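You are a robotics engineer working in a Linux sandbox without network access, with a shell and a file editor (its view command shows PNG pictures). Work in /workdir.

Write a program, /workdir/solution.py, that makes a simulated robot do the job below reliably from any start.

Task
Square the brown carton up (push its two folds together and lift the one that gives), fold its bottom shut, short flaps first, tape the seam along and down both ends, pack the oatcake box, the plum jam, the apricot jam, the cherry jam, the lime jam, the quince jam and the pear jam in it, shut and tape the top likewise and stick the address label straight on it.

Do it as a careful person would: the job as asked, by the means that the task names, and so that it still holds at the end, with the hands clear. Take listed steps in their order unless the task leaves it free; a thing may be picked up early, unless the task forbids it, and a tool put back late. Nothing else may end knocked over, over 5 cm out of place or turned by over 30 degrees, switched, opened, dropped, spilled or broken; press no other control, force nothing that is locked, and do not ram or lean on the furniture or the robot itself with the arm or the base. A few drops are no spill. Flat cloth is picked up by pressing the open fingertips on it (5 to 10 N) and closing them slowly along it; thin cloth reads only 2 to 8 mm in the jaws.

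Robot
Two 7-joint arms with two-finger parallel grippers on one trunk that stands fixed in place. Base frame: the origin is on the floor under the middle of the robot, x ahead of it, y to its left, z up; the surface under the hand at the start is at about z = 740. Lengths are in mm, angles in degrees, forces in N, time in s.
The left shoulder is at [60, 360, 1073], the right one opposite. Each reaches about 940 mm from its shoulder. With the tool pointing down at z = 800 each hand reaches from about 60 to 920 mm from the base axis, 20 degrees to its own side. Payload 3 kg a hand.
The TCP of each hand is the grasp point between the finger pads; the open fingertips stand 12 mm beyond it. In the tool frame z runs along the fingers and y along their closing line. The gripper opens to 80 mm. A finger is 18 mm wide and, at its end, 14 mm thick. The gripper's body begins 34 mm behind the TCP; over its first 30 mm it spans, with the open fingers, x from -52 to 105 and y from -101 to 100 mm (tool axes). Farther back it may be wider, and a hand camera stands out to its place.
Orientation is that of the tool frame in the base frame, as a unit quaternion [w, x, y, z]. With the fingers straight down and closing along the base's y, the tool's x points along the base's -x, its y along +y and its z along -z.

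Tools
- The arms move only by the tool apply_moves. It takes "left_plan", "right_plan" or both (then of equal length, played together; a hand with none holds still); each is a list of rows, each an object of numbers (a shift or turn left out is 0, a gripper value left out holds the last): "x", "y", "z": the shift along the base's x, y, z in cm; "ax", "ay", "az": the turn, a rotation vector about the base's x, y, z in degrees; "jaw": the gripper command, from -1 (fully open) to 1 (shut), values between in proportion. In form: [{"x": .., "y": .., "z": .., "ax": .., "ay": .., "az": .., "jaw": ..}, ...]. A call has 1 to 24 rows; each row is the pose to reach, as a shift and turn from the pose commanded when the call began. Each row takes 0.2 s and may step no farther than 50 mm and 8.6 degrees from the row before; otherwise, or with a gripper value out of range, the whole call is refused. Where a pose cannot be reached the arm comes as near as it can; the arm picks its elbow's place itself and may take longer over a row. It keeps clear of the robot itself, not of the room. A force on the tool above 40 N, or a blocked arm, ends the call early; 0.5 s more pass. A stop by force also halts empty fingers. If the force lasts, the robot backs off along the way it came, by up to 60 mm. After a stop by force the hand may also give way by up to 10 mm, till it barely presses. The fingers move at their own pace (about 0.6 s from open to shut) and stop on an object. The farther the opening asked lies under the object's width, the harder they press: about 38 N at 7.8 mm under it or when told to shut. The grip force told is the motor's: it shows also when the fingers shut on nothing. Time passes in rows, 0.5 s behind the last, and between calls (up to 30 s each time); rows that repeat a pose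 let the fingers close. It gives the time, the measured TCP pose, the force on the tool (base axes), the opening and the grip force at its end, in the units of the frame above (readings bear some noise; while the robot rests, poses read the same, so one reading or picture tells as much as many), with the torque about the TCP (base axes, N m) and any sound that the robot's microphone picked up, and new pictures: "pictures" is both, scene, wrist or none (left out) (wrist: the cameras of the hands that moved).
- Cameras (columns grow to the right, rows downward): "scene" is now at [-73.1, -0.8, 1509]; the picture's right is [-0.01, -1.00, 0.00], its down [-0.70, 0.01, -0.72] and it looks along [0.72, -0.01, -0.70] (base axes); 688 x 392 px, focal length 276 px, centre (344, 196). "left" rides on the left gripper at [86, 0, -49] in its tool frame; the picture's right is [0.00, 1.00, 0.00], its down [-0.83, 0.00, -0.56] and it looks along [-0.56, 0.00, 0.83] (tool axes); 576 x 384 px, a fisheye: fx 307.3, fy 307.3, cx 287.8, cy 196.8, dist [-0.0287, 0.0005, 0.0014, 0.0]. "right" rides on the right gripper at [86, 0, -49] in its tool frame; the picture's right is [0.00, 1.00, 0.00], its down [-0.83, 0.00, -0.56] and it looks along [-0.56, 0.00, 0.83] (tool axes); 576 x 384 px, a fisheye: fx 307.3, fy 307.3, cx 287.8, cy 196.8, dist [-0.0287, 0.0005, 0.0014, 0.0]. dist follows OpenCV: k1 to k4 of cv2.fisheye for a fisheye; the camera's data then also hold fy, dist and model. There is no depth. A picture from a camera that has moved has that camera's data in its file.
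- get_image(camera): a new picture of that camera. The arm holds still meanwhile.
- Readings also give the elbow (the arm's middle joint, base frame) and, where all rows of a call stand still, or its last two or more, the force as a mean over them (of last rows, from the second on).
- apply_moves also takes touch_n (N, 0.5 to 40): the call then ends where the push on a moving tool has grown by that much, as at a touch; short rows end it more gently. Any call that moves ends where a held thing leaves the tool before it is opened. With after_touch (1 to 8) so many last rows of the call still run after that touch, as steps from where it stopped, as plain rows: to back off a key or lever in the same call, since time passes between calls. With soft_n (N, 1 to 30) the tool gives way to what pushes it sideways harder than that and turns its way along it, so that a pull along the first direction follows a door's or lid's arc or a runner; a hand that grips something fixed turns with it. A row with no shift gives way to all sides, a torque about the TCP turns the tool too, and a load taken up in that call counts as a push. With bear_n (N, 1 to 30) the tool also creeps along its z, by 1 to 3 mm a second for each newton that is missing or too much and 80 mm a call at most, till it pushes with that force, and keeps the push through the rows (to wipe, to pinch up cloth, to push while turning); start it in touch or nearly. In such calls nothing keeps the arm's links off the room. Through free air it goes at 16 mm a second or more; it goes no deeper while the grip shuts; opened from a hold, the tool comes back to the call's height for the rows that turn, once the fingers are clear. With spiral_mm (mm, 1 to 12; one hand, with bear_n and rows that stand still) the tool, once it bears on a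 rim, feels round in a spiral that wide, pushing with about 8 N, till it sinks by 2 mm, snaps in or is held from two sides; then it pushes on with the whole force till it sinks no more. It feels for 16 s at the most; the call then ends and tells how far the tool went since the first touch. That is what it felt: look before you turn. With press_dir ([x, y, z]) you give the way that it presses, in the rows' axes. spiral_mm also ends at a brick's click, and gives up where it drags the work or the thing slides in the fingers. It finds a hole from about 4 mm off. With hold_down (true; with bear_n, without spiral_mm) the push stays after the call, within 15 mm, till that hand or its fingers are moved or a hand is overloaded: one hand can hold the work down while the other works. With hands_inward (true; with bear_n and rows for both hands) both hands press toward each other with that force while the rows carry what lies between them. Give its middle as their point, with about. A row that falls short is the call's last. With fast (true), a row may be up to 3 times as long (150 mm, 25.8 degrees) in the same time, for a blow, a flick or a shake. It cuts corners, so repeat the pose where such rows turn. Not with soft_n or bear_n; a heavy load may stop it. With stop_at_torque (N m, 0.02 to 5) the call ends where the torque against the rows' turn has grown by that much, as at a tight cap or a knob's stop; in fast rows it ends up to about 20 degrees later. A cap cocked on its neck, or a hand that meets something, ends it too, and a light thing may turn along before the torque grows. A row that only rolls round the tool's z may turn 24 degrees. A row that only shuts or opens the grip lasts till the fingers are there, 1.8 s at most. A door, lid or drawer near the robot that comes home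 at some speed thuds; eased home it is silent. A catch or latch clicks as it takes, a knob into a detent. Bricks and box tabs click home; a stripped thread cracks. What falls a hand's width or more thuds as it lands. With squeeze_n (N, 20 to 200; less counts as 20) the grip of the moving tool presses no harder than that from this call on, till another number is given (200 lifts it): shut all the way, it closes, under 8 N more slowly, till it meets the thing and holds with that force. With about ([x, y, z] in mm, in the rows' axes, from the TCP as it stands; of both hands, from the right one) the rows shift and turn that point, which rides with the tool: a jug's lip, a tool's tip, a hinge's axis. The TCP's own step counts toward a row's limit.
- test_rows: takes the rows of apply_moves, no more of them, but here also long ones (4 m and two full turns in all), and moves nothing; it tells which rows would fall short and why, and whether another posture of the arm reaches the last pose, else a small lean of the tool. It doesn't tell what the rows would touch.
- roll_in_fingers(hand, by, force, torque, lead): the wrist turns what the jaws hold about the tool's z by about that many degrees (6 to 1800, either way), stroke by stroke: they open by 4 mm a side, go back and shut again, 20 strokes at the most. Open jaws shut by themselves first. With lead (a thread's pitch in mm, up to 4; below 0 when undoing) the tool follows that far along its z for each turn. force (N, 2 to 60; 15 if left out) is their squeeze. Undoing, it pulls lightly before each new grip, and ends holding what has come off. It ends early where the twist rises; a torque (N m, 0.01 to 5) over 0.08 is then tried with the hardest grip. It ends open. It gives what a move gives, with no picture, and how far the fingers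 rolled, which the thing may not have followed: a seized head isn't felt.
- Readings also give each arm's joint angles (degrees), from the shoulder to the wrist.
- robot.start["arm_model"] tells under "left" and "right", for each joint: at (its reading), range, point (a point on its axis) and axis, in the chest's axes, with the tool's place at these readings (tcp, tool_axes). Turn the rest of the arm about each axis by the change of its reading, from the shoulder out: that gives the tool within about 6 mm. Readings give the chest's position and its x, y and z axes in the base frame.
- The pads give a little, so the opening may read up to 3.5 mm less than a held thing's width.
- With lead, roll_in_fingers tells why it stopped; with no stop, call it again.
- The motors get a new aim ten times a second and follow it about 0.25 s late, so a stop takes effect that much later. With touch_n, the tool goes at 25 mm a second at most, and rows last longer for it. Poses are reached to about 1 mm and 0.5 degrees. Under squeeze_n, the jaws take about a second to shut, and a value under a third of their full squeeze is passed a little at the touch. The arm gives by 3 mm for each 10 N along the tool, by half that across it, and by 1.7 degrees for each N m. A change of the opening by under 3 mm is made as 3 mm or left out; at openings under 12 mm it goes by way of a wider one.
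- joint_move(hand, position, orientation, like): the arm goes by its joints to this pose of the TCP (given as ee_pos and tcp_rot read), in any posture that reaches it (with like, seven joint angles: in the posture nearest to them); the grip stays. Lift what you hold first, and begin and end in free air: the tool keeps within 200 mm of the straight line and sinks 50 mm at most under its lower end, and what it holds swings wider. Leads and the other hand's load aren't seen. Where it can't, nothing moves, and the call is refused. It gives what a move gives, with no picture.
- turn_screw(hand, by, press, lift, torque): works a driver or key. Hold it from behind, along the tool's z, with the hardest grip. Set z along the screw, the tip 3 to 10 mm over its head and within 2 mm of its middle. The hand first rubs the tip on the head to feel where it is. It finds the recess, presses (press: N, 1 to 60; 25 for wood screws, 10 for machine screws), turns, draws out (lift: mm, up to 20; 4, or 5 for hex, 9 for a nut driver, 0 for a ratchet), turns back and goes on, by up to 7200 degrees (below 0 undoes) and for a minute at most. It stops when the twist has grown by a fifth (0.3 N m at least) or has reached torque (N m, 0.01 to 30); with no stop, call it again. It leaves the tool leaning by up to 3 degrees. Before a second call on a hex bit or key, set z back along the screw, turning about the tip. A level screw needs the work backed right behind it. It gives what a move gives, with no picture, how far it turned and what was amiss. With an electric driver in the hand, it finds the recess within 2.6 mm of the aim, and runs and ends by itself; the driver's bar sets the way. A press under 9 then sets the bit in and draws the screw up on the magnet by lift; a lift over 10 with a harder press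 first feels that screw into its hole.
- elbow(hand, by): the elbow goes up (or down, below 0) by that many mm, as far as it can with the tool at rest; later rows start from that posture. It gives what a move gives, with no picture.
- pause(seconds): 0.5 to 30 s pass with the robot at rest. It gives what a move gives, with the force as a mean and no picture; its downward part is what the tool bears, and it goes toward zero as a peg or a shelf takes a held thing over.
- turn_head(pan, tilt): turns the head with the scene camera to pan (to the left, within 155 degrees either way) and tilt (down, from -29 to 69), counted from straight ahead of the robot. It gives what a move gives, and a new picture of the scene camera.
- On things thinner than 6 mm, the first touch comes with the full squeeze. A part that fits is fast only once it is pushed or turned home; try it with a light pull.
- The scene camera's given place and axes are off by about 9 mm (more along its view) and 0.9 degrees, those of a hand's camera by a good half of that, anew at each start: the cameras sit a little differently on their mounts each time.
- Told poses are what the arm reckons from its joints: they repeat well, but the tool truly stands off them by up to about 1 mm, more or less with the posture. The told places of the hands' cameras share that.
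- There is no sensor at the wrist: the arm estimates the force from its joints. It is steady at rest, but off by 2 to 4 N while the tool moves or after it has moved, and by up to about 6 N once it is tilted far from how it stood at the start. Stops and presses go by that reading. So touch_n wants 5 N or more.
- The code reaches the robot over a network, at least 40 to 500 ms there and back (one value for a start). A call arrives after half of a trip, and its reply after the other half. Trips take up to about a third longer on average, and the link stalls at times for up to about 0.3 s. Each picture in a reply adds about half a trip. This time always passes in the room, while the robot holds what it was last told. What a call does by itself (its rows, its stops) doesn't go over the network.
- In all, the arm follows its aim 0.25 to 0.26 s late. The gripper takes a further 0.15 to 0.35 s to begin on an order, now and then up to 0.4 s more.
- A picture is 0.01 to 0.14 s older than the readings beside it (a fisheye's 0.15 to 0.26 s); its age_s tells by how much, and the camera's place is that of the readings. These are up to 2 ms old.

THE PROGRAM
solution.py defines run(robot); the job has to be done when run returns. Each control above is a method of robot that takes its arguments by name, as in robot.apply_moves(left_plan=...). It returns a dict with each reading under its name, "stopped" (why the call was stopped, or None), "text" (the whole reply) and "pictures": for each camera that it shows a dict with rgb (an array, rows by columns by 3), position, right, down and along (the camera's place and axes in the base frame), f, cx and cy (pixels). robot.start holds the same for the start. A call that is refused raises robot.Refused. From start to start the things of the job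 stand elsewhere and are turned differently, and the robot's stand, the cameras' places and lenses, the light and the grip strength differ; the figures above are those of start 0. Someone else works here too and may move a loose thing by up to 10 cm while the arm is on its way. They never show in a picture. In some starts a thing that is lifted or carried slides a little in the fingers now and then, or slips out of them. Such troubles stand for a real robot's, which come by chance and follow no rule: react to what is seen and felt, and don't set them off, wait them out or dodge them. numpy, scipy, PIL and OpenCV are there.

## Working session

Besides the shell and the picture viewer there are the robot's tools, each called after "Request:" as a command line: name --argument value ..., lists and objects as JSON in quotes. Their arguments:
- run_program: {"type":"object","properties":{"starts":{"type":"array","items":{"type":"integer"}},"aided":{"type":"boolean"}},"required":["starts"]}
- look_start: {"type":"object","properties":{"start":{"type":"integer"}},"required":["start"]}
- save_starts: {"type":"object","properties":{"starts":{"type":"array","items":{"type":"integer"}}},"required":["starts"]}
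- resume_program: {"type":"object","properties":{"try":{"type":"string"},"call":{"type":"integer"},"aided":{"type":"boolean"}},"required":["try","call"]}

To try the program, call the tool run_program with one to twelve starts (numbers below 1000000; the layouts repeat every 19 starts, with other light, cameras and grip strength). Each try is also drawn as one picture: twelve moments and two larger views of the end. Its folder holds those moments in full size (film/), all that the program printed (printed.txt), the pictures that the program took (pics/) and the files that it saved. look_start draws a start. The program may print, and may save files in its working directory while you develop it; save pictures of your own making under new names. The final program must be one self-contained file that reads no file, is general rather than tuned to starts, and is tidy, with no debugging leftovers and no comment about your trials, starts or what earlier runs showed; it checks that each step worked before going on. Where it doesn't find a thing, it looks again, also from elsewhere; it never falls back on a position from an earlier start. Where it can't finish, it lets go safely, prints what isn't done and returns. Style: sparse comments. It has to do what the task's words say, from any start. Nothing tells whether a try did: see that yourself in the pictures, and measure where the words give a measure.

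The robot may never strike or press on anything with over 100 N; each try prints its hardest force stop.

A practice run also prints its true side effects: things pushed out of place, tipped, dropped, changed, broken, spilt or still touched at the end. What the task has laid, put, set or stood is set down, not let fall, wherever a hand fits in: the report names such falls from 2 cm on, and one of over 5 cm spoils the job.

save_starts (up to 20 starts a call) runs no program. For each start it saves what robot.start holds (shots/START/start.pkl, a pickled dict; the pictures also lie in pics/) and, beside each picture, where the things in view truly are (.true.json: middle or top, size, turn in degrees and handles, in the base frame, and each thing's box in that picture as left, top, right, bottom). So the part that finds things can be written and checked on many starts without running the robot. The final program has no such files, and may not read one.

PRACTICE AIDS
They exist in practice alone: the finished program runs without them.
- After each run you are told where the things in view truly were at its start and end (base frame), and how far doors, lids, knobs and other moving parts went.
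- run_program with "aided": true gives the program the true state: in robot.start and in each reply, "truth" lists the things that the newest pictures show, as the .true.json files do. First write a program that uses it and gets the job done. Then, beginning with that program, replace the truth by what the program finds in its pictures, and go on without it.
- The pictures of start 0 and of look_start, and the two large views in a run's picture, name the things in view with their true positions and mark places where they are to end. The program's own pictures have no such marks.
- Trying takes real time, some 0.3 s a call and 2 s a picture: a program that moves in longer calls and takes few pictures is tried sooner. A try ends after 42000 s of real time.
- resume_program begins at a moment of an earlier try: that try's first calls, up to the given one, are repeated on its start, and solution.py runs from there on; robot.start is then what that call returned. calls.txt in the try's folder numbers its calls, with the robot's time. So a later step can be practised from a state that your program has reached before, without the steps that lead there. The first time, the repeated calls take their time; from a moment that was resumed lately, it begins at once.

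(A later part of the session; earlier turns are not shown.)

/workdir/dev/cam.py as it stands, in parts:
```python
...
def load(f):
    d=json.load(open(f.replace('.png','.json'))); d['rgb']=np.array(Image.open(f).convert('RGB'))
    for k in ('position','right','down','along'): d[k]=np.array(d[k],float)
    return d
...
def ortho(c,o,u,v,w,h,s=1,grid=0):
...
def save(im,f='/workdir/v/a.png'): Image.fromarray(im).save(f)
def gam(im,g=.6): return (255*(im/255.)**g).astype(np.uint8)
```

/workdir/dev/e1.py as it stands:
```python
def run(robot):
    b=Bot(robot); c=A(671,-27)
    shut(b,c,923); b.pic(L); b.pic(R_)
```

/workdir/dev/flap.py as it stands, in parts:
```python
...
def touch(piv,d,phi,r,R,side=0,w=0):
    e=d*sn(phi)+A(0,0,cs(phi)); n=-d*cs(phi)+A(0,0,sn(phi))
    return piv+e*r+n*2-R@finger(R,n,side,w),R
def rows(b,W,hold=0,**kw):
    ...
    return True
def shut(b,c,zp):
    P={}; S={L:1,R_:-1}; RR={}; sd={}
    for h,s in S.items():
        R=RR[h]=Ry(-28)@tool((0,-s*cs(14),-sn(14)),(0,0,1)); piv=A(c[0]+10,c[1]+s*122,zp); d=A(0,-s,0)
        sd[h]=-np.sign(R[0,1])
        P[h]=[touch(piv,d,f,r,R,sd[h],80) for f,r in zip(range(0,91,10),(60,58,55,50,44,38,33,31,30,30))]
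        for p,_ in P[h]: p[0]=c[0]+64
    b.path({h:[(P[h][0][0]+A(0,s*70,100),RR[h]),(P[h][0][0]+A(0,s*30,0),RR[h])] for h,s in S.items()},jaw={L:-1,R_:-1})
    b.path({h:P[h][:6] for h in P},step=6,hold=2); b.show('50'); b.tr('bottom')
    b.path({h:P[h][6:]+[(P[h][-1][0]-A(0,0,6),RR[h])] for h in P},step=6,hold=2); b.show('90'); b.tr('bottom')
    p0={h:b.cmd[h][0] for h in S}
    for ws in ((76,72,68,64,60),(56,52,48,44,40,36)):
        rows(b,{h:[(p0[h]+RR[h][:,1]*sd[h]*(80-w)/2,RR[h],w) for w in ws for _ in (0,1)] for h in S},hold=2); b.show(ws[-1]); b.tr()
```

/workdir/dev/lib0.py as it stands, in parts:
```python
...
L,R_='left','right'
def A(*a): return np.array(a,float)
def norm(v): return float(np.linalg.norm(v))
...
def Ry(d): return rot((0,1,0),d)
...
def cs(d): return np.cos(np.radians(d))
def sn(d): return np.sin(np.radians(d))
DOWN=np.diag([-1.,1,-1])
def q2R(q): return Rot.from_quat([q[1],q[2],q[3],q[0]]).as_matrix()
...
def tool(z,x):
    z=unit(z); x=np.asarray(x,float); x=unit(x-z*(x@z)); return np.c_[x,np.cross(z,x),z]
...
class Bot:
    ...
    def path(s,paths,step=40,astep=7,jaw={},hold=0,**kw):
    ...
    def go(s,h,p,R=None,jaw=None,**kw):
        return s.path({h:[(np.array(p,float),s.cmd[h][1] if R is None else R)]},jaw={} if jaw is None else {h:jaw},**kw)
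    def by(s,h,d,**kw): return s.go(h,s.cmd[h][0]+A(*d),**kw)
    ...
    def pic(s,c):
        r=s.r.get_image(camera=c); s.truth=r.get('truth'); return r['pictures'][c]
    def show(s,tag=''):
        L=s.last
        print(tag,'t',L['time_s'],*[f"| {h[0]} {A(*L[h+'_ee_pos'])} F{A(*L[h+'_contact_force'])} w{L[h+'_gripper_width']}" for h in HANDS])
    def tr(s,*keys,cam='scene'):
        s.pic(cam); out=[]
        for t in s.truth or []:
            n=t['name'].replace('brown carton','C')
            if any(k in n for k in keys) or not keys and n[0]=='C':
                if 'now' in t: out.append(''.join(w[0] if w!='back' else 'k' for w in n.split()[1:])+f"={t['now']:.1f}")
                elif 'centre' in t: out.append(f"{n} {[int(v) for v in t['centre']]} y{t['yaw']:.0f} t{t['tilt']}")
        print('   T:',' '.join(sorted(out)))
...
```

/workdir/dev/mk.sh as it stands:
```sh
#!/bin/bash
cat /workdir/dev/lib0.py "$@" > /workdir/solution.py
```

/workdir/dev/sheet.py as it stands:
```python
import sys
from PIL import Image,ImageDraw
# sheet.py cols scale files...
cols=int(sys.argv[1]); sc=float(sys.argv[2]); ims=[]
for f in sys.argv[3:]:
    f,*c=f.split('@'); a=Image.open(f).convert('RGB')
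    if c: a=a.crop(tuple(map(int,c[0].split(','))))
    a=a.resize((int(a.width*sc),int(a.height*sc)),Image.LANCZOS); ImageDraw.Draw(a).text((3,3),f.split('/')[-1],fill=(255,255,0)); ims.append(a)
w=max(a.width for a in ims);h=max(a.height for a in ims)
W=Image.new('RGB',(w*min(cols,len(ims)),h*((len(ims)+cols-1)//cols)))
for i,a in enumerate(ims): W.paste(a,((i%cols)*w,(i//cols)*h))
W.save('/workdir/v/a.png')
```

Request:
resume_program --try "020_start0" --call 116 --aided true

```text
start 0: the program ran to its end; ended at 192 s after 11 calls; force stops 0; side effects: parcel left bottom is still touched; parcel back bottom is still touched; parcel right bottom is still touched; picture: runs/023_start0/film.png
truly, at the start (base frame, mm): oatcake box middle [719.0, 250.0, 770.0], turned 57.0 degrees; brown carton inside top [675.0, 70.0, 828.0], turned -90.0 degrees; plum jam middle [765.0, 368.0, 772.0], turned 77.0 degrees; apricot jam middle [563.0, 234.0, 772.0], turned 22.0 degrees; cherry jam middle [625.0, 432.0, 772.0], turned -41.0 degrees; lime jam middle [599.0, -341.0, 772.0], turned 100.0 degrees; quince jam middle [593.0, -466.0, 772.0], turned -20.0 degrees; pear jam middle [690.0, -287.0, 772.0], turned -75.0 degrees; address label middle [845.0, 295.0, 815.0], turned -90.0 degrees; brown carton back bottom flap middle [626.0, -100.0, 752.0], turned to 0.0 degrees (shut 90.0, open 0.0); brown carton back wall middle [720.0, -100.0, 752.0], turned to 178.0 degrees (shut 90.0, open 0.0); brown carton back top flap middle [814.0, -100.0, 752.0], turned to 0.0 degrees (shut 90.0, open 0.0); blue tape gun middle [834.0, -371.0, 769.0], turned 10.0 degrees; brown carton left bottom flap middle [630.0, 105.0, 749.0], turned to 0.0 degrees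 (shut 90.0, open 0.0); brown carton left wall middle [720.0, 105.0, 749.0], turned to 2.0 degrees (shut 90.0, open 0.0); brown carton front bottom flap middle [626.0, 70.0, 742.0], turned to 0.0 degrees (shut 90.0, open 0.0)
truly, at the end (base frame, mm): brown carton middle [574.0, -26.0, 876.0], turned -90.0 degrees; oatcake box middle [730.0, 480.0, 770.0], turned 90.0 degrees; brown carton inside top [661.0, -26.0, 921.0], turned -90.0 degrees; plum jam middle [765.0, 368.0, 772.0], turned 77.0 degrees; apricot jam middle [570.0, 350.0, 772.0], turned -69.0 degrees; cherry jam middle [625.0, 432.0, 772.0], turned -41.0 degrees; lime jam middle [599.0, -341.0, 772.0], turned 100.0 degrees; quince jam middle [593.0, -466.0, 772.0], turned -20.0 degrees; pear jam middle [660.0, -519.0, 772.0], turned 15.0 degrees; address label middle [845.0, 295.0, 815.0], turned -90.0 degrees; brown carton right bottom flap middle [662.0, -107.0, 924.0], turned to 88.4 degrees (shut 90.0, open 0.0); brown carton left bottom flap middle [660.0, 51.0, 925.0], turned to 87.9 degrees (shut 90.0, open 0.0); brown carton left wall middle [661.0, 94.0, 876.0], turned to 88.8 degrees (shut 90.0, open 0.0); brown carton right wall middle [661.0, -150.0, 876.0], turned to 88.8 degrees (shut 90.0, open 0.0); brown carton back bottom flap middle [727.0, -30.0, 965.0], turned to 29.2 degrees (shut 90.0, open 0.0); brown carton back wall middle [748.0, -30.0, 876.0], turned to 91.2 degrees (shut 90.0, open 0.0)
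truly, parts that move: brown carton back bottom flap turns from 90 (shut) to 0 (open) degrees: 0 at the start, 0 to 29.2 on the way, 29.2 at the end; brown carton back wall turns from 90 (shut) to 0 (open) degrees: 178 at the start, 90.1 to 178 on the way, 91.2 at the end; brown carton back top flap turns from 90 (shut) to 0 (open) degrees: 0 at the start, 0 to 0 on the way, 0 at the end; brown carton left bottom flap turns from 90 (shut) to 0 (open) degrees: 0 at the start, 0 to 90.7 on the way, 87.9 at the end; brown carton left wall turns from 90 (shut) to 0 (open) degrees: 2 at the start, 2 to 89.9 on the way, 88.8 at the end; brown carton front bottom flap turns from 90 (shut) to 0 (open) degrees: 0 at the start, 0 to 0 on the way, 0 at the end; brown carton right bottom flap turns from 90 (shut) to 0 (open) degrees: -0.1 at the start, -0.1 to 89.9 on the way, 88.4 at the end; brown carton right wall turns from 90 (shut) to 0 (open) degrees: 89.9 at the start, 88.8 to 89.9 on the way, 88.8 at the end
50 t 181.5 | l [735.2  75.8 988.9] F[3.7 1.  5.7] w79.4 | r [ 735.1 -131.5  989. ] F[ 0.6 -2.8  4.7] w79.7
   T: kbf=0.1 lbf=42.3 rbf=44.2
90 t 184.0 | l [734.1  69.5 958.9] F[ 1.7 -6.1  6. ] w79.4 | r [ 734.5 -124.1  959.7] F[0.4 5.5 5.3] w79.4
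   T: kbf=0.1 lbf=89.7 rbf=89.7
60 t 187.4 | l [725.5  70.2 954.3] F[ 2.4 -5.3  5. ] w60.2 | r [ 725.9 -125.3  955.3] F[2.7 3.9 6.6] w60.5
   T: C [583, -27, 876] y-90 t90 kbf=11.9 kw=91.2 lbf=90.7 lw=88.8 rbf=89.9 rw=88.8
36 t 191.2 | l [715.8  71.6 950.2] F[ 3.3 -2.   9.4] w36.5 | r [ 715.8 -126.   951.1] F[2.7 2.2 8.3] w37.4
   T: C [574, -26, 876] y-90 t90 kbf=29.2 kw=91.2 lbf=87.9 lw=88.8 rbf=88.4 rw=88.8
```

```bash
cd /workdir; python3 - <<'E'
s=open('dev/flap.py').read()
s=s[:s.index("    b.path({h:P[h][6:]+")]+'''    b.path({h:P[h][6:]+[(P[h][-1][0]-A(0,0,6),RR[h])] for h in P},step=6,hold=2); b.show('90')
    for _ in range(2): b.path({h:[(b.cmd[h][0]-A(0,0,2),RR[h])] for h in S},hold=3); b.show('+2')
    p0={h:b.cmd[h][0] for h in S}
    for ws in ((76,72,68,64,60),(56,52,48,44),(40,36,32),(28,24)):
        rows(b,{h:[(p0[h]+RR[h][:,1]*sd[h]*(80-w)/2,RR[h],w) for w in ws for _ in (0,1)] for h in S},hold=2); b.show(ws[-1]); b.tr()
'''
open('dev/flap.py','w').write(s)
E
dev/mk.sh dev/flap.py dev/e1.py; python3 dev/sheet.py 2 1 runs/023_start0/pics/*_left.png runs/023_start0/film/11*.png
```

```text
(no output)
```

Request:
resume_program --try "020_start0" --call 116 --aided true

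```text
start 0: the program ran to its end; ended at 199 s after 16 calls; force stops 0; side effects: parcel left bottom is still touched; parcel back bottom is still touched; parcel right bottom is still touched; picture: runs/024_start0/film.png
truly, at the start (base frame, mm): oatcake box middle [719.0, 250.0, 770.0], turned 57.0 degrees; brown carton inside top [675.0, 70.0, 828.0], turned -90.0 degrees; plum jam middle [765.0, 368.0, 772.0], turned 77.0 degrees; apricot jam middle [563.0, 234.0, 772.0], turned 22.0 degrees; cherry jam middle [625.0, 432.0, 772.0], turned -41.0 degrees; lime jam middle [599.0, -341.0, 772.0], turned 100.0 degrees; quince jam middle [593.0, -466.0, 772.0], turned -20.0 degrees; pear jam middle [690.0, -287.0, 772.0], turned -75.0 degrees; address label middle [845.0, 295.0, 815.0], turned -90.0 degrees; brown carton back bottom flap middle [626.0, -100.0, 752.0], turned to 0.0 degrees (shut 90.0, open 0.0); brown carton back wall middle [720.0, -100.0, 752.0], turned to 178.0 degrees (shut 90.0, open 0.0); brown carton back top flap middle [814.0, -100.0, 752.0], turned to 0.0 degrees (shut 90.0, open 0.0); blue tape gun middle [834.0, -371.0, 769.0], turned 10.0 degrees; brown carton left bottom flap middle [630.0, 105.0, 749.0], turned to 0.0 degrees (shut 90.0, open 0.0); brown carton left wall middle [720.0, 105.0, 749.0], turned to 2.0 degrees (shut 90.0, open 0.0); brown carton front bottom flap middle [626.0, 70.0, 742.0], turned to 0.0 degrees (shut 90.0, open 0.0)
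truly, at the end (base frame, mm): brown carton middle [572.0, -26.0, 876.0], turned -90.0 degrees; oatcake box middle [730.0, 480.0, 770.0], turned 90.0 degrees; brown carton inside top [659.0, -26.0, 920.0], turned -90.0 degrees; plum jam middle [765.0, 368.0, 772.0], turned 77.0 degrees; apricot jam middle [570.0, 350.0, 772.0], turned -69.0 degrees; cherry jam middle [625.0, 432.0, 772.0], turned -41.0 degrees; lime jam middle [599.0, -341.0, 772.0], turned 100.0 degrees; quince jam middle [593.0, -466.0, 772.0], turned -20.0 degrees; pear jam middle [660.0, -519.0, 772.0], turned 15.0 degrees; address label middle [845.0, 295.0, 815.0], turned -90.0 degrees; brown carton right bottom flap middle [660.0, -106.0, 921.0], turned to 91.4 degrees (shut 90.0, open 0.0); brown carton left bottom flap middle [658.0, 51.0, 921.0], turned to 91.3 degrees (shut 90.0, open 0.0); brown carton right wall middle [659.0, -149.0, 876.0], turned to 88.8 degrees (shut 90.0, open 0.0); brown carton left wall middle [658.0, 95.0, 876.0], turned to 88.8 degrees (shut 90.0, open 0.0); brown carton back bottom flap middle [710.0, -29.0, 951.0], turned to 55.3 degrees (shut 90.0, open 0.0); brown carton back wall middle [746.0, -29.0, 876.0], turned to 91.2 degrees (shut 90.0, open 0.0)
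truly, parts that move: brown carton back bottom flap turns from 90 (shut) to 0 (open) degrees: 0 at the start, 0 to 55.3 on the way, 55.3 at the end; brown carton back wall turns from 90 (shut) to 0 (open) degrees: 178 at the start, 90.1 to 178 on the way, 91.2 at the end; brown carton back top flap turns from 90 (shut) to 0 (open) degrees: 0 at the start, 0 to 0 on the way, 0 at the end; brown carton left bottom flap turns from 90 (shut) to 0 (open) degrees: 0 at the start, 0 to 91.6 on the way, 91.3 at the end; brown carton left wall turns from 90 (shut) to 0 (open) degrees: 2 at the start, 2 to 89.9 on the way, 88.8 at the end; brown carton front bottom flap turns from 90 (shut) to 0 (open) degrees: 0 at the start, 0 to 0 on the way, 0 at the end; brown carton right bottom flap turns from 90 (shut) to 0 (open) degrees: -0.1 at the start, -0.1 to 91.4 on the way, 91.4 at the end; brown carton right wall turns from 90 (shut) to 0 (open) degrees: 89.9 at the start, 88.8 to 89.9 on the way, 88.8 at the end
50 t 181.5 | l [735.4  76.8 988.9] F[2.9 1.7 4.9] w79.7 | r [ 735.2 -131.5  989.6] F[ 2.  -2.5  6.2] w79.4
   T: kbf=0.1 lbf=42.1 rbf=42.6
90 t 184.0 | l [734.3  69.9 959. ] F[ 1.6 -5.5  5.4] w79.7 | r [ 734.7 -124.3  959.6] F[0.3 5.5 5.4] w79.4
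+2 t 185.5 | l [734.3  69.9 958.7] F[ 2.  -5.8  8.5] w79.4 | r [ 734.7 -124.2  959.3] F[0.7 4.7 8.7] w79.4
+2 t 187.0 | l [734.4  69.7 958.4] F[ 2.1 -5.4 12.6] w79.0 | r [ 734.6 -124.3  958.9] F[ 0.6  4.4 12.6] w79.0
60 t 190.1 | l [725.9  70.5 953.7] F[ 1.9 -4.3 15.2] w59.5 | r [ 726.5 -125.3  954.3] F[ 0.8  3.4 12.1] w59.8
   T: C [584, -26, 876] y-90 t90 kbf=12.7 kw=91.0 lbf=91.5 lw=88.9 rbf=91.3 rw=89.0
44 t 193.0 | l [718.3  70.8 950.2] F[-0.2 -2.  15.4] w44.2 | r [ 719.5 -125.6  950.9] F[ 3.9  2.6 13.5] w44.5
   T: C [581, -26, 876] y-90 t90 kbf=29.5 kw=91.2 lbf=91.6 lw=88.8 rbf=91.4 rw=88.8
32 t 195.6 | l [713.1  71.5 947.3] F[ 2.1 -2.4 13.8] w33.0 | r [ 714.2 -126.2  948.2] F[ 3.9  4.7 12. ] w32.6
   T: C [575, -26, 876] y-90 t90 kbf=42.3 kw=91.2 lbf=91.4 lw=88.8 rbf=90.7 rw=88.8
24 t 197.8 | l [710.2  71.3 945.4] F[ 3.9 -2.3 13.2] w24.6 | r [ 711.  -126.4  945.7] F[ 2.7  2.2 11.9] w25.0
   T: C [572, -26, 876] y-90 t90 kbf=55.2 kw=91.2 lbf=91.3 lw=88.8 rbf=91.4 rw=88.8
```

View /workdir/v/a.png

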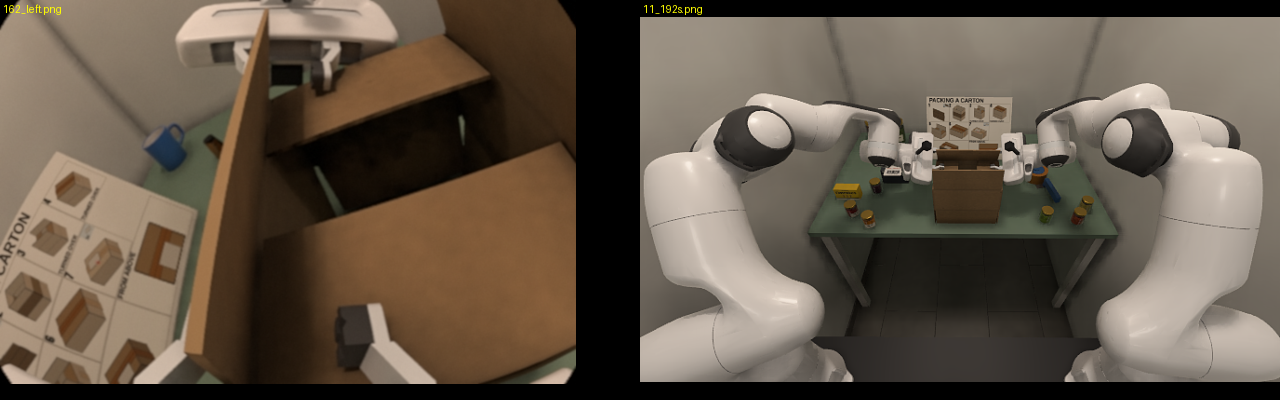

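```bash
cd /workdir; tail -1 runs/024_start0/calls.txt; cat > dev/e1.py <<'E'
def endR(s,ro,t=14): return Ry(-ro)@tool((0,-s*cs(t),-sn(t)),(0,0,1))
def run(robot):
    b=Bot(robot); c=A(659,-27); S={L:1,R_:-1}
    sd={h:np.sign(endR(s,0)[0,1]) for h,s in S.items()}
    p0={h:b.cmd[h][0]+b.cmd[h][1]@A(-9,sd[h]*12,12) for h in S}
    W={h:[] for h in S}
    for w in range(24,81,4):
        ro=np.degrees(np.arcsin(sn(28)*24/w))-min(3,(w-24)/4)
        for h,s in S.items():
            R=endR(s,ro); W[h].append((p0[h]+A(0,0,2)-R@A(-9,sd[h]*w/2,12),R,w))
    rows(b,W,hold=2); b.show('open'); b.tr()
    P={}
    for h,s in S.items():
        piv=A(c[0]+87,c[1]+s*92,927)
        P[h]=[touch(piv,A(-1,0,0),a,r,endR(s,ro),sd[h],80) for a,r,ro in ((60,45,3),(70,45,0),(80,45,-3),(90,45,-5))]
        P[h].append((P[h][-1][0]-A(0,0,8),P[h][-1][1]))
    b.path(P,step=5,hold=2); b.show('90'); b.tr()
    R=b.cmd[L][1]; pl=b.cmd[L][0]+R[:,1]*sd[L]*40
    W={L:[(b.cmd[L][0]+R[:,1]*sd[L]*(80-w)/2-A(0,0,2),R,w) for w in range(76,-1,-4)]}
    rows(b,W,hold=2); b.show('closed')
    b.by(R_,(0,-10,20)); b.by(R_,(0,-70,60)); b.go(R_,A(540,-200,1080),DOWN,jaw=1); b.tr()
    piv=A(c[0]-87,c[1]-30,927)
    P=[touch(piv,A(1,0,0),a,r,DOWN) for a,r in zip(range(0,91,5),np.linspace(68,60,19))]
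    b.go(R_,P[0][0]+A(-20,0,50)); b.go(R_,P[0][0]+A(-20,0,0)); b.path({R_:P+[(P[-1][0]-A(0,0,5),DOWN)]},step=8,hold=2); b.show('front'); b.tr()
    b.by(L,(0,0,75),step=15,jaw=None); b.go(L,A(c[0],c[1]+100,927+85),endR(1,0),jaw=-1,hold=3); b.tr()
    b.go(L,A(c[0],c[1]+100,927+2+12-9),step=8,hold=2); b.show('hold'); 
    b.by(R_,(0,0,100)); b.tr(); b.show()
E
dev/mk.sh dev/flap.py dev/e1.py
```

```text
132 198.5 s get_image
```

Request:
resume_program --try "024_start0" --call 132 --aided true

```text
start 0: the program ran to its end; ended at 238 s after 20 calls; force stops 0; side effects: parcel left bottom is still touched; parcel back bottom is still touched; picture: runs/025_start0/film.png
truly, at the start (base frame, mm): oatcake box middle [719.0, 250.0, 770.0], turned 57.0 degrees; brown carton inside top [675.0, 70.0, 828.0], turned -90.0 degrees; plum jam middle [765.0, 368.0, 772.0], turned 77.0 degrees; apricot jam middle [563.0, 234.0, 772.0], turned 22.0 degrees; cherry jam middle [625.0, 432.0, 772.0], turned -41.0 degrees; lime jam middle [599.0, -341.0, 772.0], turned 100.0 degrees; quince jam middle [593.0, -466.0, 772.0], turned -20.0 degrees; pear jam middle [690.0, -287.0, 772.0], turned -75.0 degrees; address label middle [845.0, 295.0, 815.0], turned -90.0 degrees; brown carton back bottom flap middle [626.0, -100.0, 752.0], turned to 0.0 degrees (shut 90.0, open 0.0); brown carton back wall middle [720.0, -100.0, 752.0], turned to 178.0 degrees (shut 90.0, open 0.0); brown carton back top flap middle [814.0, -100.0, 752.0], turned to 0.0 degrees (shut 90.0, open 0.0); blue tape gun middle [834.0, -371.0, 769.0], turned 10.0 degrees; brown carton left bottom flap middle [630.0, 105.0, 749.0], turned to 0.0 degrees (shut 90.0, open 0.0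); brown carton left wall middle [720.0, 105.0, 749.0], turned to 2.0 degrees (shut 90.0, open 0.0); brown carton front bottom flap middle [626.0, 70.0, 742.0], turned to 0.0 degrees (shut 90.0, open 0.0)
truly, at the end (base frame, mm): brown carton middle [513.0, -22.0, 872.0], turned -85.0 degrees; oatcake box middle [730.0, 480.0, 770.0], turned 90.0 degrees; brown carton inside top [599.0, -15.0, 919.0], turned -85.0 degrees; plum jam middle [765.0, 368.0, 772.0], turned 77.0 degrees; apricot jam middle [570.0, 350.0, 772.0], turned -69.0 degrees; cherry jam middle [625.0, 432.0, 772.0], turned -41.0 degrees; lime jam middle [599.0, -341.0, 772.0], turned 100.0 degrees; quince jam middle [593.0, -466.0, 772.0], turned -20.0 degrees; pear jam middle [660.0, -519.0, 772.0], turned 15.0 degrees; address label middle [845.0, 295.0, 815.0], turned -90.0 degrees; brown carton left bottom flap middle [591.0, 61.0, 919.0], turned to 92.9 degrees (shut 90.0, open 0.0); brown carton back bottom flap middle [685.0, -14.0, 970.0], turned to -0.3 degrees (shut 90.0, open 0.0); brown carton left wall middle [590.0, 104.0, 874.0], turned to 88.0 degrees (shut 90.0, open 0.0); brown carton right bottom flap middle [606.0, -102.0, 943.0], turned to 59.7 degrees (shut 90.0, open 0.0); brown carton back wall middle [687.0, -14.0, 877.0], turned to 92.0 degrees (shut 90.0, open 0.0); brown carton front bottom flap middle [511.0, -22.0, 966.0], turned to 0.1 degrees (shut 90.0, open 0.0)
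truly, parts that move: brown carton back bottom flap turns from 90 (shut) to 0 (open) degrees: 0 at the start, -12.3 to 55.3 on the way, -0.3 at the end; brown carton back wall turns from 90 (shut) to 0 (open) degrees: 178 at the start, 87.8 to 178 on the way, 92 at the end; brown carton back top flap turns from 90 (shut) to 0 (open) degrees: 0 at the start, 0 to 3.4 on the way, 3.4 at the end; brown carton left bottom flap turns from 90 (shut) to 0 (open) degrees: 0 at the start, 0 to 105.6 on the way, 92.9 at the end; brown carton left wall turns from 90 (shut) to 0 (open) degrees: 2 at the start, 2 to 92.2 on the way, 88 at the end; brown carton front bottom flap turns from 90 (shut) to 0 (open) degrees: 0 at the start, 0 to 0.1 on the way, 0.1 at the end; brown carton right bottom flap turns from 90 (shut) to 0 (open) degrees: -0.1 at the start, -0.1 to 113.9 on the way, 59.7 at the end; brown carton right wall turns from 90 (shut) to 0 (open) degrees: 89.9 at the start, 88.1 to 92.2 on the way, 88.1 at the end
open t 202.7 | l [686.1  73.9 943.2] F[ 1.7  0.2 -2.2] w80.0 | r [ 685.3 -128.2  944. ] F[ 0.9  0.6 -2.9] w79.7
   T: C [515, -26, 872] y-90 t89 kbf=25.3 kw=90.4 lbf=83.6 lw=89.6 rbf=84.9 rw=89.6
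90 t 206.8 | l [649.9  77.6 931.5] F[2.9 1.8 1.6] w80.0 | r [ 649.4 -130.7  931.4] F[ 1.6 -0.6  4.1] w79.7
   T: C [513, -26, 872] y-90 t89 kbf=25.1 kw=90.2 lbf=88.5 lw=89.8 rbf=88.6 rw=89.8
closed t 212.1 | l [689.1  76.3 927.5] F[-0.9  0.   8.3] w8.3 | r [ 649.9 -130.8  931.8] F[3.7 0.1 4.2] w80.0
  off right [-1.3 -2.3 -7.4] 0.6 [ -6.7  30.   11.8 110.9  78.5  73.1  47.2]
   T: C [513, -20, 873] y-93 t89 kbf=9.8 ktf=3.4 kw=87.8 lbf=105.6 ltf=0.0 lw=92.2
front t 229.6 | l [690.6  76.2 928. ] F[ 1.9 -0.9  7.7] w4.8 | r [632.5 -57.3 936.7] F[-0.9 -2.4  1.9] w0.0
   T: C [513, -19, 873] y-92 t89 kbf=-3.1 kw=89.0 lbf=105.1 lw=91.0 rbf=90.0 rw=91.0
  off left [-0.2  3.1 -7.7] 0.3 [-26.2  32.8  43.  109.4  70.9  57.   50.6]
   T: C [513, -22, 872] y-86 t89 fbf=0.1 kbf=-0.7 kw=91.7 lbf=63.1 rbf=90.1 rw=88.3
hold t 236.4 | l [658.6  73.1 931.9] F[ 2.7  0.2 -0.2] w80.0 | r [632.7 -56.5 936.4] F[ 0.2 -1.1  1.3] w0.0
   T: C [513, -22, 872] y-85 t89 fbf=0.1 kbf=-0.3 kw=92.0 lbf=92.9 lw=88.0 rbf=59.7
 t 237.7 | l [658.9  73.2 932.4] F[2.8 0.6 0.3] w80.0 | r [ 632.2  -57.1 1036.4] F[ 1.2 -0.7 -0.1] w0.0
```

```bash
cd /workdir; python3 - <<'E'
import sys,pickle; sys.path.insert(0,'dev')
from cam import *; from lib0 import *
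S=pickle.load(open('shots/0/start.pkl','rb'))
c=load('shots/0/pics/000_left.png'); p=A(*S['left_ee_pos']); R=q2R(S['left_tcp_rot'])
M=np.c_[c['right'],c['down'],c['along']]
for k in ('right','down','along'): c[k]=R.T@c[k]
c['position']=R.T@(c['position']-p)
a=ortho(c,(9,0,-40),(0,1,0),(0,0,1),100,60,6,10)
c=load(sorted(__import__('glob').glob('runs/023_start0/pics/*_left.png'))[-1])
b=cv2.resize(c['rgb'][0:130,170:410],None,fx=2.77,fy=2.77,interpolation=cv2.INTER_CUBIC)[:360]
save(np.hstack([gam(a),b]))
E
```

```text
(no output)
```

View /workdir/v/a.png

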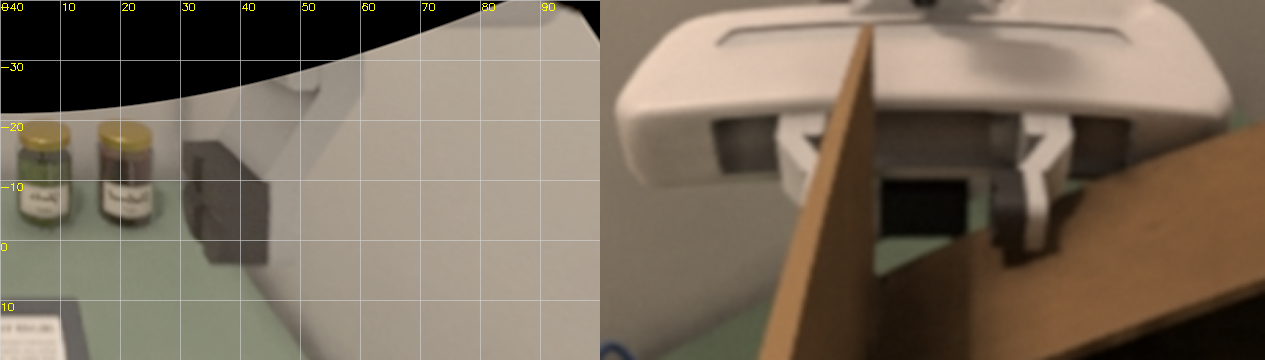

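```bash
cd /workdir; python3 - <<'E'
s=open('dev/flap.py').read()
s=s[:s.index("def shut(")]+'''
T=20
def endR(s,ro,t=T): return Ry(-ro)@tool((0,-s*cs(t),-sn(t)),(0,0,1))
def span(I,al,r):
    ro=al
    for _ in range(4):
        o=2+11.5*abs(sn(al-ro)); d=A(87-r*sn(al)+o*cs(al),r*cs(al)+o*sn(al))-I
        w=np.sqrt(d@d-11.5**2); ro=np.degrees(np.arctan2(d[1],d[0])-np.arctan2(11.5,w))
    return w-14,ro
def corner(R,w): return R@A(-9,-np.sign(R[0,1])*(w/2+14),12)
def shut(b,c,zp):
    S={L:1,R_:-1}; P={}; xi=17
    for h,s in S.items():
        R=endR(s,26); piv=A(c[0],c[1]+s*122,zp); d=A(0,-s,0); sd=-np.sign(R[0,1])
        P[h]=[touch(piv,d,f,r,R,sd,80) for f,r in zip((0,10,20,30,40,50,60,70,80,90,97),(60,57,53,48,42,36,31,28,27,26,26))]
        for p,_ in P[h]: p[0]=c[0]+xi-corner(R,80)[0]
    b.path({h:[(P[h][0][0]+A(0,s*70,100),P[h][0][1]),(P[h][0][0]+A(0,s*30,0),P[h][0][1])] for h,s in S.items()},jaw={L:-1,R_:-1})
    b.path(P,step=6,hold=2); b.show('97'); b.tr()
    for _ in range(3): b.path({h:[(b.cmd[h][0]-A(0,0,2),b.cmd[h][1])] for h in S},hold=3); b.show('+2'); b.tr('bottom')
    I={h:b.cmd[h][0]+corner(b.cmd[h][1],80) for h in S}
    for als in ((0,5,10,15),(20,25,30),(35,40,45),(52,59,66)):
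        W={h:[] for h in S}
        for al in als:
            w,ro=span(A(xi,-5),al,45)
            for h,s in S.items(): R=endR(s,ro); W[h]+=[(I[h]-corner(R,w),R,w)]*2
        rows(b,W,hold=2); b.show(al); b.tr()
'''
open('dev/flap.py','w').write(s)
E
cat > dev/e1.py <<'E'
def run(robot):
    b=Bot(robot); c=A(671,-27)
    shut(b,c,923); b.pic(L)
E
dev/mk.sh dev/flap.py dev/e1.py
```

```text
(no output)
```

Request:
resume_program --try "020_start0" --call 116 --aided true

```text
start 0: the program ran to its end; ended at 199 s after 19 calls; force stops 0; side effects: parcel left bottom is still touched; parcel back bottom is still touched; parcel right bottom is still touched; picture: runs/026_start0/film.png
truly, at the start (base frame, mm): oatcake box middle [719.0, 250.0, 770.0], turned 57.0 degrees; brown carton inside top [675.0, 70.0, 828.0], turned -90.0 degrees; plum jam middle [765.0, 368.0, 772.0], turned 77.0 degrees; apricot jam middle [563.0, 234.0, 772.0], turned 22.0 degrees; cherry jam middle [625.0, 432.0, 772.0], turned -41.0 degrees; lime jam middle [599.0, -341.0, 772.0], turned 100.0 degrees; quince jam middle [593.0, -466.0, 772.0], turned -20.0 degrees; pear jam middle [690.0, -287.0, 772.0], turned -75.0 degrees; address label middle [845.0, 295.0, 815.0], turned -90.0 degrees; brown carton back bottom flap middle [626.0, -100.0, 752.0], turned to 0.0 degrees (shut 90.0, open 0.0); brown carton back wall middle [720.0, -100.0, 752.0], turned to 178.0 degrees (shut 90.0, open 0.0); brown carton back top flap middle [814.0, -100.0, 752.0], turned to 0.0 degrees (shut 90.0, open 0.0); blue tape gun middle [834.0, -371.0, 769.0], turned 10.0 degrees; brown carton left bottom flap middle [630.0, 105.0, 749.0], turned to 0.0 degrees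 (shut 90.0, open 0.0); brown carton left wall middle [720.0, 105.0, 749.0], turned to 2.0 degrees (shut 90.0, open 0.0); brown carton front bottom flap middle [626.0, 70.0, 742.0], turned to 0.0 degrees (shut 90.0, open 0.0)
truly, at the end (base frame, mm): brown carton middle [575.0, -26.0, 876.0], turned -90.0 degrees; oatcake box middle [730.0, 480.0, 770.0], turned 90.0 degrees; brown carton inside top [661.0, -26.0, 921.0], turned -90.0 degrees; plum jam middle [765.0, 368.0, 772.0], turned 77.0 degrees; apricot jam middle [570.0, 350.0, 772.0], turned -69.0 degrees; cherry jam middle [625.0, 432.0, 772.0], turned -41.0 degrees; lime jam middle [599.0, -341.0, 772.0], turned 100.0 degrees; quince jam middle [593.0, -466.0, 772.0], turned -20.0 degrees; pear jam middle [660.0, -519.0, 772.0], turned 15.0 degrees; address label middle [845.0, 295.0, 815.0], turned -90.0 degrees; brown carton right bottom flap middle [662.0, -106.0, 921.0], turned to 92.7 degrees (shut 90.0, open 0.0); brown carton left bottom flap middle [661.0, 52.0, 920.0], turned to 93.7 degrees (shut 90.0, open 0.0); brown carton left wall middle [661.0, 95.0, 876.0], turned to 89.3 degrees (shut 90.0, open 0.0); brown carton right wall middle [662.0, -149.0, 876.0], turned to 89.3 degrees (shut 90.0, open 0.0); brown carton back bottom flap middle [713.0, -28.0, 952.0], turned to 54.5 degrees (shut 90.0, open 0.0); brown carton back wall middle [748.0, -28.0, 876.0], turned to 90.7 degrees (shut 90.0, open 0.0)
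truly, parts that move: brown carton back bottom flap turns from 90 (shut) to 0 (open) degrees: 0 at the start, 0 to 54.5 on the way, 54.5 at the end; brown carton back wall turns from 90 (shut) to 0 (open) degrees: 178 at the start, 90.1 to 178 on the way, 90.7 at the end; brown carton back top flap turns from 90 (shut) to 0 (open) degrees: 0 at the start, 0 to 0 on the way, 0 at the end; brown carton left bottom flap turns from 90 (shut) to 0 (open) degrees: 0 at the start, 0 to 96.3 on the way, 93.7 at the end; brown carton left wall turns from 90 (shut) to 0 (open) degrees: 2 at the start, 2 to 89.9 on the way, 89.3 at the end; brown carton front bottom flap turns from 90 (shut) to 0 (open) degrees: 0 at the start, 0 to 0 on the way, 0 at the end; brown carton right bottom flap turns from 90 (shut) to 0 (open) degrees: -0.1 at the start, -0.1 to 96.9 on the way, 92.7 at the end; brown carton right wall turns from 90 (shut) to 0 (open) degrees: 89.9 at the start, 89.2 to 89.9 on the way, 89.3 at the end
97 t 182.4 | l [730.2  72.5 960.8] F[ 2.7 -5.3  4.7] w79.7 | r [ 730.5 -126.9  961.3] F[1.6 6.5 5.9] w79.4
   T: C [584, -26, 876] y-90 t90 kbf=0.1 kw=90.8 lbf=85.3 lw=89.2 rbf=85.4 rw=89.2
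+2 t 184.2 | l [730.1  72.4 958.8] F[ 2.8 -6.3  4. ] w79.7 | r [ 730.4 -127.   959.2] F[0.7 7.  5.4] w79.4
   T: kbf=0.1 lbf=89.1 rbf=89.5
+2 t 185.9 | l [730.1  72.5 955.9] F[ 2.5 -6.   3. ] w79.7 | r [ 730.2 -127.   956.4] F[0.5 5.5 4.7] w79.4
   T: kbf=0.1 lbf=94.6 rbf=94.4
+2 t 187.7 | l [730.5  72.7 954.7] F[ 3.3 -6.6  4.6] w79.4 | r [ 730.6 -127.1  955. ] F[1.2 5.  6.2] w79.4
   T: kbf=0.1 lbf=96.3 rbf=96.9
15 t 190.6 | l [721.1  72.9 954.5] F[ 0.7 -4.4  7.1] w65.0 | r [ 721.9 -127.4  954.7] F[3.6 4.  7. ] w65.9
   T: C [582, -26, 876] y-90 t90 kbf=13.5 kw=90.8 lbf=96.1 lw=89.2 rbf=96.6 rw=89.2
30 t 193.2 | l [714.3  73.8 953.1] F[ 3.9 -4.7  9.6] w52.5 | r [ 714.9 -128.1  953.3] F[0.8 2.6 8.7] w52.2
   T: C [581, -26, 876] y-90 t90 kbf=27.1 kw=90.5 lbf=95.1 lw=89.5 rbf=95.5 rw=89.5
45 t 195.8 | l [710.8  74.2 951.1] F[ 4.7 -4.3  9.7] w42.6 | r [ 711.  -128.5  951.7] F[ 1.4  4.4 11.2] w43.5
   T: C [579, -26, 876] y-90 t90 kbf=36.5 kw=90.7 lbf=94.8 lw=89.3 rbf=94.3 rw=89.3
66 t 198.3 | l [707.5  74.6 946.9] F[ 4.8 -1.5 11.8] w30.1 | r [ 707.6 -129.1  948.1] F[ 2.5  2.7 11.3] w30.4
   T: C [575, -26, 876] y-90 t90 kbf=54.5 kw=90.7 lbf=93.7 lw=89.3 rbf=92.7 rw=89.3
```

```bash
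cd /workdir; tail -1 runs/026_start0/calls.txt; cat >> dev/flap.py <<'E'
def shut2(b,c,zp,al=55):
    zp+=4
    b.path({L:[(b.cmd[L][0]+b.cmd[L][1]@A(0,0,-45),b.cmd[L][1])]},step=6); b.tr()
    R=endR(1,0); piv=A(c[0]+87,c[1]+94,zp); d=A(-1,0,0)
    P=[touch(piv,d,a,65,R) for a in range(al,91,5)]
    b.go(L,P[0][0]+A(10,45,25),R,jaw=1,hold=2); b.go(L,P[0][0]+A(10,0,15)); b.go(L,P[0][0],step=4); b.show('on')
    b.path({R_:[(b.cmd[R_][0]+b.cmd[R_][1]@A(0,0,-45),b.cmd[R_][1])]},step=6); b.tr()
    b.path({L:P[1:]+[(P[-1][0]-A(0,0,4),R)]},step=6,hold=2); b.show('90'); b.tr()
    b.by(R_,(0,-30,80)); b.go(R_,A(c[0]-110,c[1]-150,zp+150),DOWN,jaw=1)
    piv=A(c[0]-87,c[1]-30,zp)
    P=[touch(piv,A(1,0,0),a,r,DOWN) for a,r in zip(range(0,91,5),np.linspace(68,60,19))]
    b.go(R_,P[0][0]+A(-20,0,50)); b.go(R_,P[0][0]+A(-20,0,0)); b.path({R_:P+[(P[-1][0]-A(0,0,4),DOWN)]},step=8,hold=2); b.show('front'); b.tr()
    b.by(L,(0,0,75),step=15); b.go(L,A(c[0],c[1]+100,zp+85),R,jaw=-1,hold=3); b.tr()
    b.go(L,A(c[0],c[1]+100,zp+2+12.6-3),step=8,hold=2); b.show('hold')
    b.by(R_,(0,0,100)); b.tr(); b.show()
E
cat > dev/e1.py <<'E'
def run(robot):
    b=Bot(robot); c=A(661.5,-27)
    shut2(b,c,923); b.pic(L)
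E
dev/mk.sh dev/flap.py dev/e1.py
```

```text
135 198.8 s get_image
```

Request:
resume_program --try "026_start0" --call 135 --aided true

```text
start 0: the program ran to its end; ended at 233 s after 22 calls; force stops 1, the hardest at 48 N; side effects: none; picture: runs/027_start0/film.png
truly, at the start (base frame, mm): oatcake box middle [719.0, 250.0, 770.0], turned 57.0 degrees; brown carton inside top [675.0, 70.0, 828.0], turned -90.0 degrees; plum jam middle [765.0, 368.0, 772.0], turned 77.0 degrees; apricot jam middle [563.0, 234.0, 772.0], turned 22.0 degrees; cherry jam middle [625.0, 432.0, 772.0], turned -41.0 degrees; lime jam middle [599.0, -341.0, 772.0], turned 100.0 degrees; quince jam middle [593.0, -466.0, 772.0], turned -20.0 degrees; pear jam middle [690.0, -287.0, 772.0], turned -75.0 degrees; address label middle [845.0, 295.0, 815.0], turned -90.0 degrees; brown carton back bottom flap middle [626.0, -100.0, 752.0], turned to 0.0 degrees (shut 90.0, open 0.0); brown carton back wall middle [720.0, -100.0, 752.0], turned to 178.0 degrees (shut 90.0, open 0.0); brown carton back top flap middle [814.0, -100.0, 752.0], turned to 0.0 degrees (shut 90.0, open 0.0); blue tape gun middle [834.0, -371.0, 769.0], turned 10.0 degrees; brown carton left bottom flap middle [630.0, 105.0, 749.0], turned to 0.0 degrees (shut 90.0, open 0.0); brown carton left wall middle [720.0, 105.0, 749.0], turned to 2.0 degrees (shut 90.0, open 0.0); brown carton front bottom flap middle [626.0, 70.0, 742.0], turned to 0.0 degrees (shut 90.0, open 0.0)
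truly, at the end (base frame, mm): brown carton middle [604.0, -55.0, 876.0], turned -89.0 degrees; oatcake box middle [730.0, 480.0, 770.0], turned 90.0 degrees; brown carton inside top [691.0, -54.0, 921.0], turned -89.0 degrees; plum jam middle [765.0, 368.0, 772.0], turned 77.0 degrees; apricot jam middle [570.0, 350.0, 772.0], turned -69.0 degrees; cherry jam middle [625.0, 432.0, 772.0], turned -41.0 degrees; lime jam middle [599.0, -341.0, 772.0], turned 100.0 degrees; quince jam middle [593.0, -466.0, 772.0], turned -20.0 degrees; pear jam middle [660.0, -519.0, 772.0], turned 15.0 degrees; address label middle [845.0, 295.0, 815.0], turned -90.0 degrees; brown carton left bottom flap middle [690.0, 26.0, 930.0], turned to 80.8 degrees (shut 90.0, open 0.0); brown carton left wall middle [689.0, 68.0, 876.0], turned to 89.9 degrees (shut 90.0, open 0.0); brown carton front bottom flap middle [606.0, -55.0, 970.0], turned to 2.6 degrees (shut 90.0, open 0.0); brown carton left top flap middle [689.0, 68.0, 786.0], turned to 0.1 degrees (shut 90.0, open 0.0); brown carton back bottom flap middle [766.0, -53.0, 968.0], turned to 15.7 degrees (shut 90.0, open 0.0); brown carton back wall middle [778.0, -52.0, 876.0], turned to 90.1 degrees (shut 90.0, open 0.0)
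truly, parts that move: brown carton back bottom flap turns from 90 (shut) to 0 (open) degrees: 0 at the start, 0 to 54.5 on the way, 15.7 at the end; brown carton back wall turns from 90 (shut) to 0 (open) degrees: 178 at the start, 90.1 to 178 on the way, 90.1 at the end; brown carton back top flap turns from 90 (shut) to 0 (open) degrees: 0 at the start, 0 to 0 on the way, 0 at the end; brown carton left bottom flap turns from 90 (shut) to 0 (open) degrees: 0 at the start, 0 to 96.3 on the way, 80.8 at the end; brown carton left wall turns from 90 (shut) to 0 (open) degrees: 2 at the start, 2 to 89.9 on the way, 89.9 at the end; brown carton front bottom flap turns from 90 (shut) to 0 (open) degrees: 0 at the start, 0 to 13.4 on the way, 2.6 at the end; brown carton right bottom flap turns from 90 (shut) to 0 (open) degrees: -0.1 at the start, -0.1 to 96.9 on the way, 81 at the end; brown carton right wall turns from 90 (shut) to 0 (open) degrees: 89.9 at the start, 87.7 to 89.9 on the way, 89.9 at the end
  off left [-1.2  2.9 -5.5] 0.8 [-27.9  38.6  42.7 107.8  72.8  46.7  16.7]
   T: C [571, -27, 876] y-88 t90 kbf=51.6 kw=92.3 lbf=85.7 lw=87.7 rbf=93.1 rw=87.7
on t 206.3 | l [704.1  75.3 978.7] F[ 4.8  1.6 -1.2] w0.0 | r [ 707.8 -128.8  948. ] F[ 2.   2.5 12.2] w30.4
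  off right [-0.9 -2.2 -6.7] 0.7 [ -7.2  30.2  11.  108.2  83.1  64.7  14.1]
   T: C [551, -55, 876] y-89 t90 kbf=26.7 kw=92.3 lbf=80.3 lw=87.7 rbf=88.4 rw=87.7
90 t 211.9 | l [683.8  74.9 937.1] F[ 2.3  0.  -1.7] w0.0 | r [ 699.1 -173.7  954.2] F[ 0.1  0.1 -1.5] w30.1
   T: C [551, -55, 876] y-89 t90 kbf=26.1 kw=92.3 lbf=80.0 lw=87.7 rbf=88.4 rw=87.7
  note: stopped in row 11 (right hand): the force on the tool passed its limit at 48 N (the readings are from after the stop); the commanded pose is now the measured one
front t 223.2 | l [684.   74.7 937.1] F[2.6 0.  0. ] w0.0 | r [ 600.1  -56.4 1023.2] F[-1.7 -2.  12. ] w0.0
   T: C [587, -54, 876] y-89 t90 fbf=13.4 kbf=15.7 lbf=80.9 ltf=0.1 lw=89.9 rbf=81.0
   T: C [587, -54, 876] y-89 t90 fbf=13.2 kbf=15.7 lbf=80.9 lw=89.9 rbf=81.0 rw=89.9
hold t 230.0 | l [661.4  72.2 938.5] F[ 2.4  1.  -2.6] w80.0 | r [ 600.6  -56.4 1022.7] F[-2.  -1.  12.8] w0.0
  off right [-0.7  0.  -6.9] 0.3 [12.7 10.8 18.3 98.8 -4.1 69.9 32.2]
   T: C [604, -55, 876] y-89 t90 fbf=2.6 kbf=15.7 kw=90.1 lbf=80.8 ltf=0.1 lw=89.9
 t 232.0 | l [661.6  72.3 938.4] F[ 2.3  1.2 -2.8] w80.0 | r [ 599.4  -56.4 1116.3] F[ 0.4 -1.   0.6] w0.0
```

```bash
cd /workdir; python3 - <<'E'
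s=open('dev/flap.py').read()
s=s[:s.index("def shut(")]+'''
def ocorner(R,w): return R@A(-9,np.sign(R[0,1])*w/2,12)
def seam(b):
    b.pic('scene')
    T={t['name'][13:]:t for t in b.truth if t['name'].startswith('brown carton ')}
    t=T['inside']; return A(*t['top'][:2])
def shut(b,c,zp):
    S={L:1,R_:-1}; P={}; xi=17
    for h,s in S.items():
        R=endR(s,26); piv=A(c[0],c[1]+s*122,zp); d=A(0,-s,0); sd=-np.sign(R[0,1])
        P[h]=[touch(piv,d,f,r,R,sd,80) for f,r in zip((0,10,20,30,40,50,60,70,80,90,97),(60,57,53,48,42,36,31,28,27,26,26))]
        for p,_ in P[h]: p[0]=c[0]+xi-corner(R,80)[0]
        P[h].append((P[h][-1][0]-A(0,0,6),R))
    b.path({h:[(P[h][0][0]+A(0,s*70,100),P[h][0][1]),(P[h][0][0]+A(0,s*30,0),P[h][0][1])] for h,s in S.items()},jaw={L:-1,R_:-1})
    b.path(P,step=6,hold=2); b.show('97'); b.tr()
    I={h:b.cmd[h][0]+corner(b.cmd[h][1],80) for h in S}
    W={h:[] for h in S}
    for al in (0,5,10,15,20,25,30,35,40,45,52,59):
        w,ro=span(A(xi,-5),al,48)
        for h,s in S.items():
            R=endR(s,ro); prev=W[h][-1][:2] if W[h] else b.cmd[h]
            W[h]+=[(*prev,w),(I[h]-corner(R,w),R,w)]
    rows(b,W,hold=2); b.show(al); b.tr()
    O={h:b.cmd[h][0]+ocorner(b.cmd[h][1],w) for h in S}; print(O,w,ro)
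    def pose(h,o,ro,w): R=endR(S[h],ro); return o-ocorner(R,w),R,w
    W={h:[pose(h,O[h]+A(0,0,2*k/4),ro-(ro-14)*k/4,w) for k in range(1,5)] for h in S}
    rows(b,W,hold=2); b.show('lift'); b.tr()
    ws=np.arange(w+4,80.1,4)
    W={h:[pose(h,O[h]+A(0,0,2),np.degrees(np.arcsin(sn(14)*w/v)),v) for v in ws] for h in S}
    rows(b,W,hold=2); b.show('open'); b.tr()
    d=O[L][[0,2]]-A(c[0]+87,zp+4-3); r=norm(d); a0=np.degrees(np.arctan2(-d[0],d[1])); print(r,a0)
    W={h:[pose(h,A(c[0]+87-r*sn(a),O[h][1],zp+1+r*cs(a)),ro,80) for a,ro in zip(np.linspace(a0,96,12),np.linspace(6,-5,12))] for h in S}
    rows(b,W,hold=2); b.show('flat'); b.tr()
    o=b.cmd[L][0]+ocorner(b.cmd[L][1],80)
    rows(b,{L:[pose(L,o-A(0,0,2),-5-(80-v)/10,v) for v in range(76,19,-4)]},hold=2); b.show('narrow')
    b.by(R_,(0,0,30),step=10); b.by(R_,(0,-60,80)); b.tr()
    c=seam(b); zp+=4; b.go(R_,A(c[0]-110,c[1]-150,zp+150),DOWN,jaw=1)
    piv=A(c[0]-87,c[1]-30,zp)
    P=[touch(piv,A(1,0,0),a,65,DOWN) for a in range(0,91,5)]
    b.go(R_,P[0][0]+A(-20,0,50)); b.go(R_,P[0][0]+A(-20,0,0)); b.path({R_:P+[(P[-1][0]-A(0,0,5),DOWN)]},step=8,hold=2); b.show('front'); b.tr()
    rows(b,{L:[pose(L,o-A(0,0,2),-5-(80-v)/10,v) for v in range(24,81,4)]+[pose(L,o-A(0,0,2),ro,80) for ro in (-3,-1,0)]},hold=2); b.show('wide')
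    b.by(R_,(0,0,100)); b.tr(); b.show()
'''
open('dev/flap.py','w').write(s)
E
cat > dev/e1.py <<'E'
def run(robot):
    b=Bot(robot); c=A(671,-27)
    shut(b,c,923); b.pic(L)
E
dev/mk.sh dev/flap.py dev/e1.py
```

```text
(no output)
```

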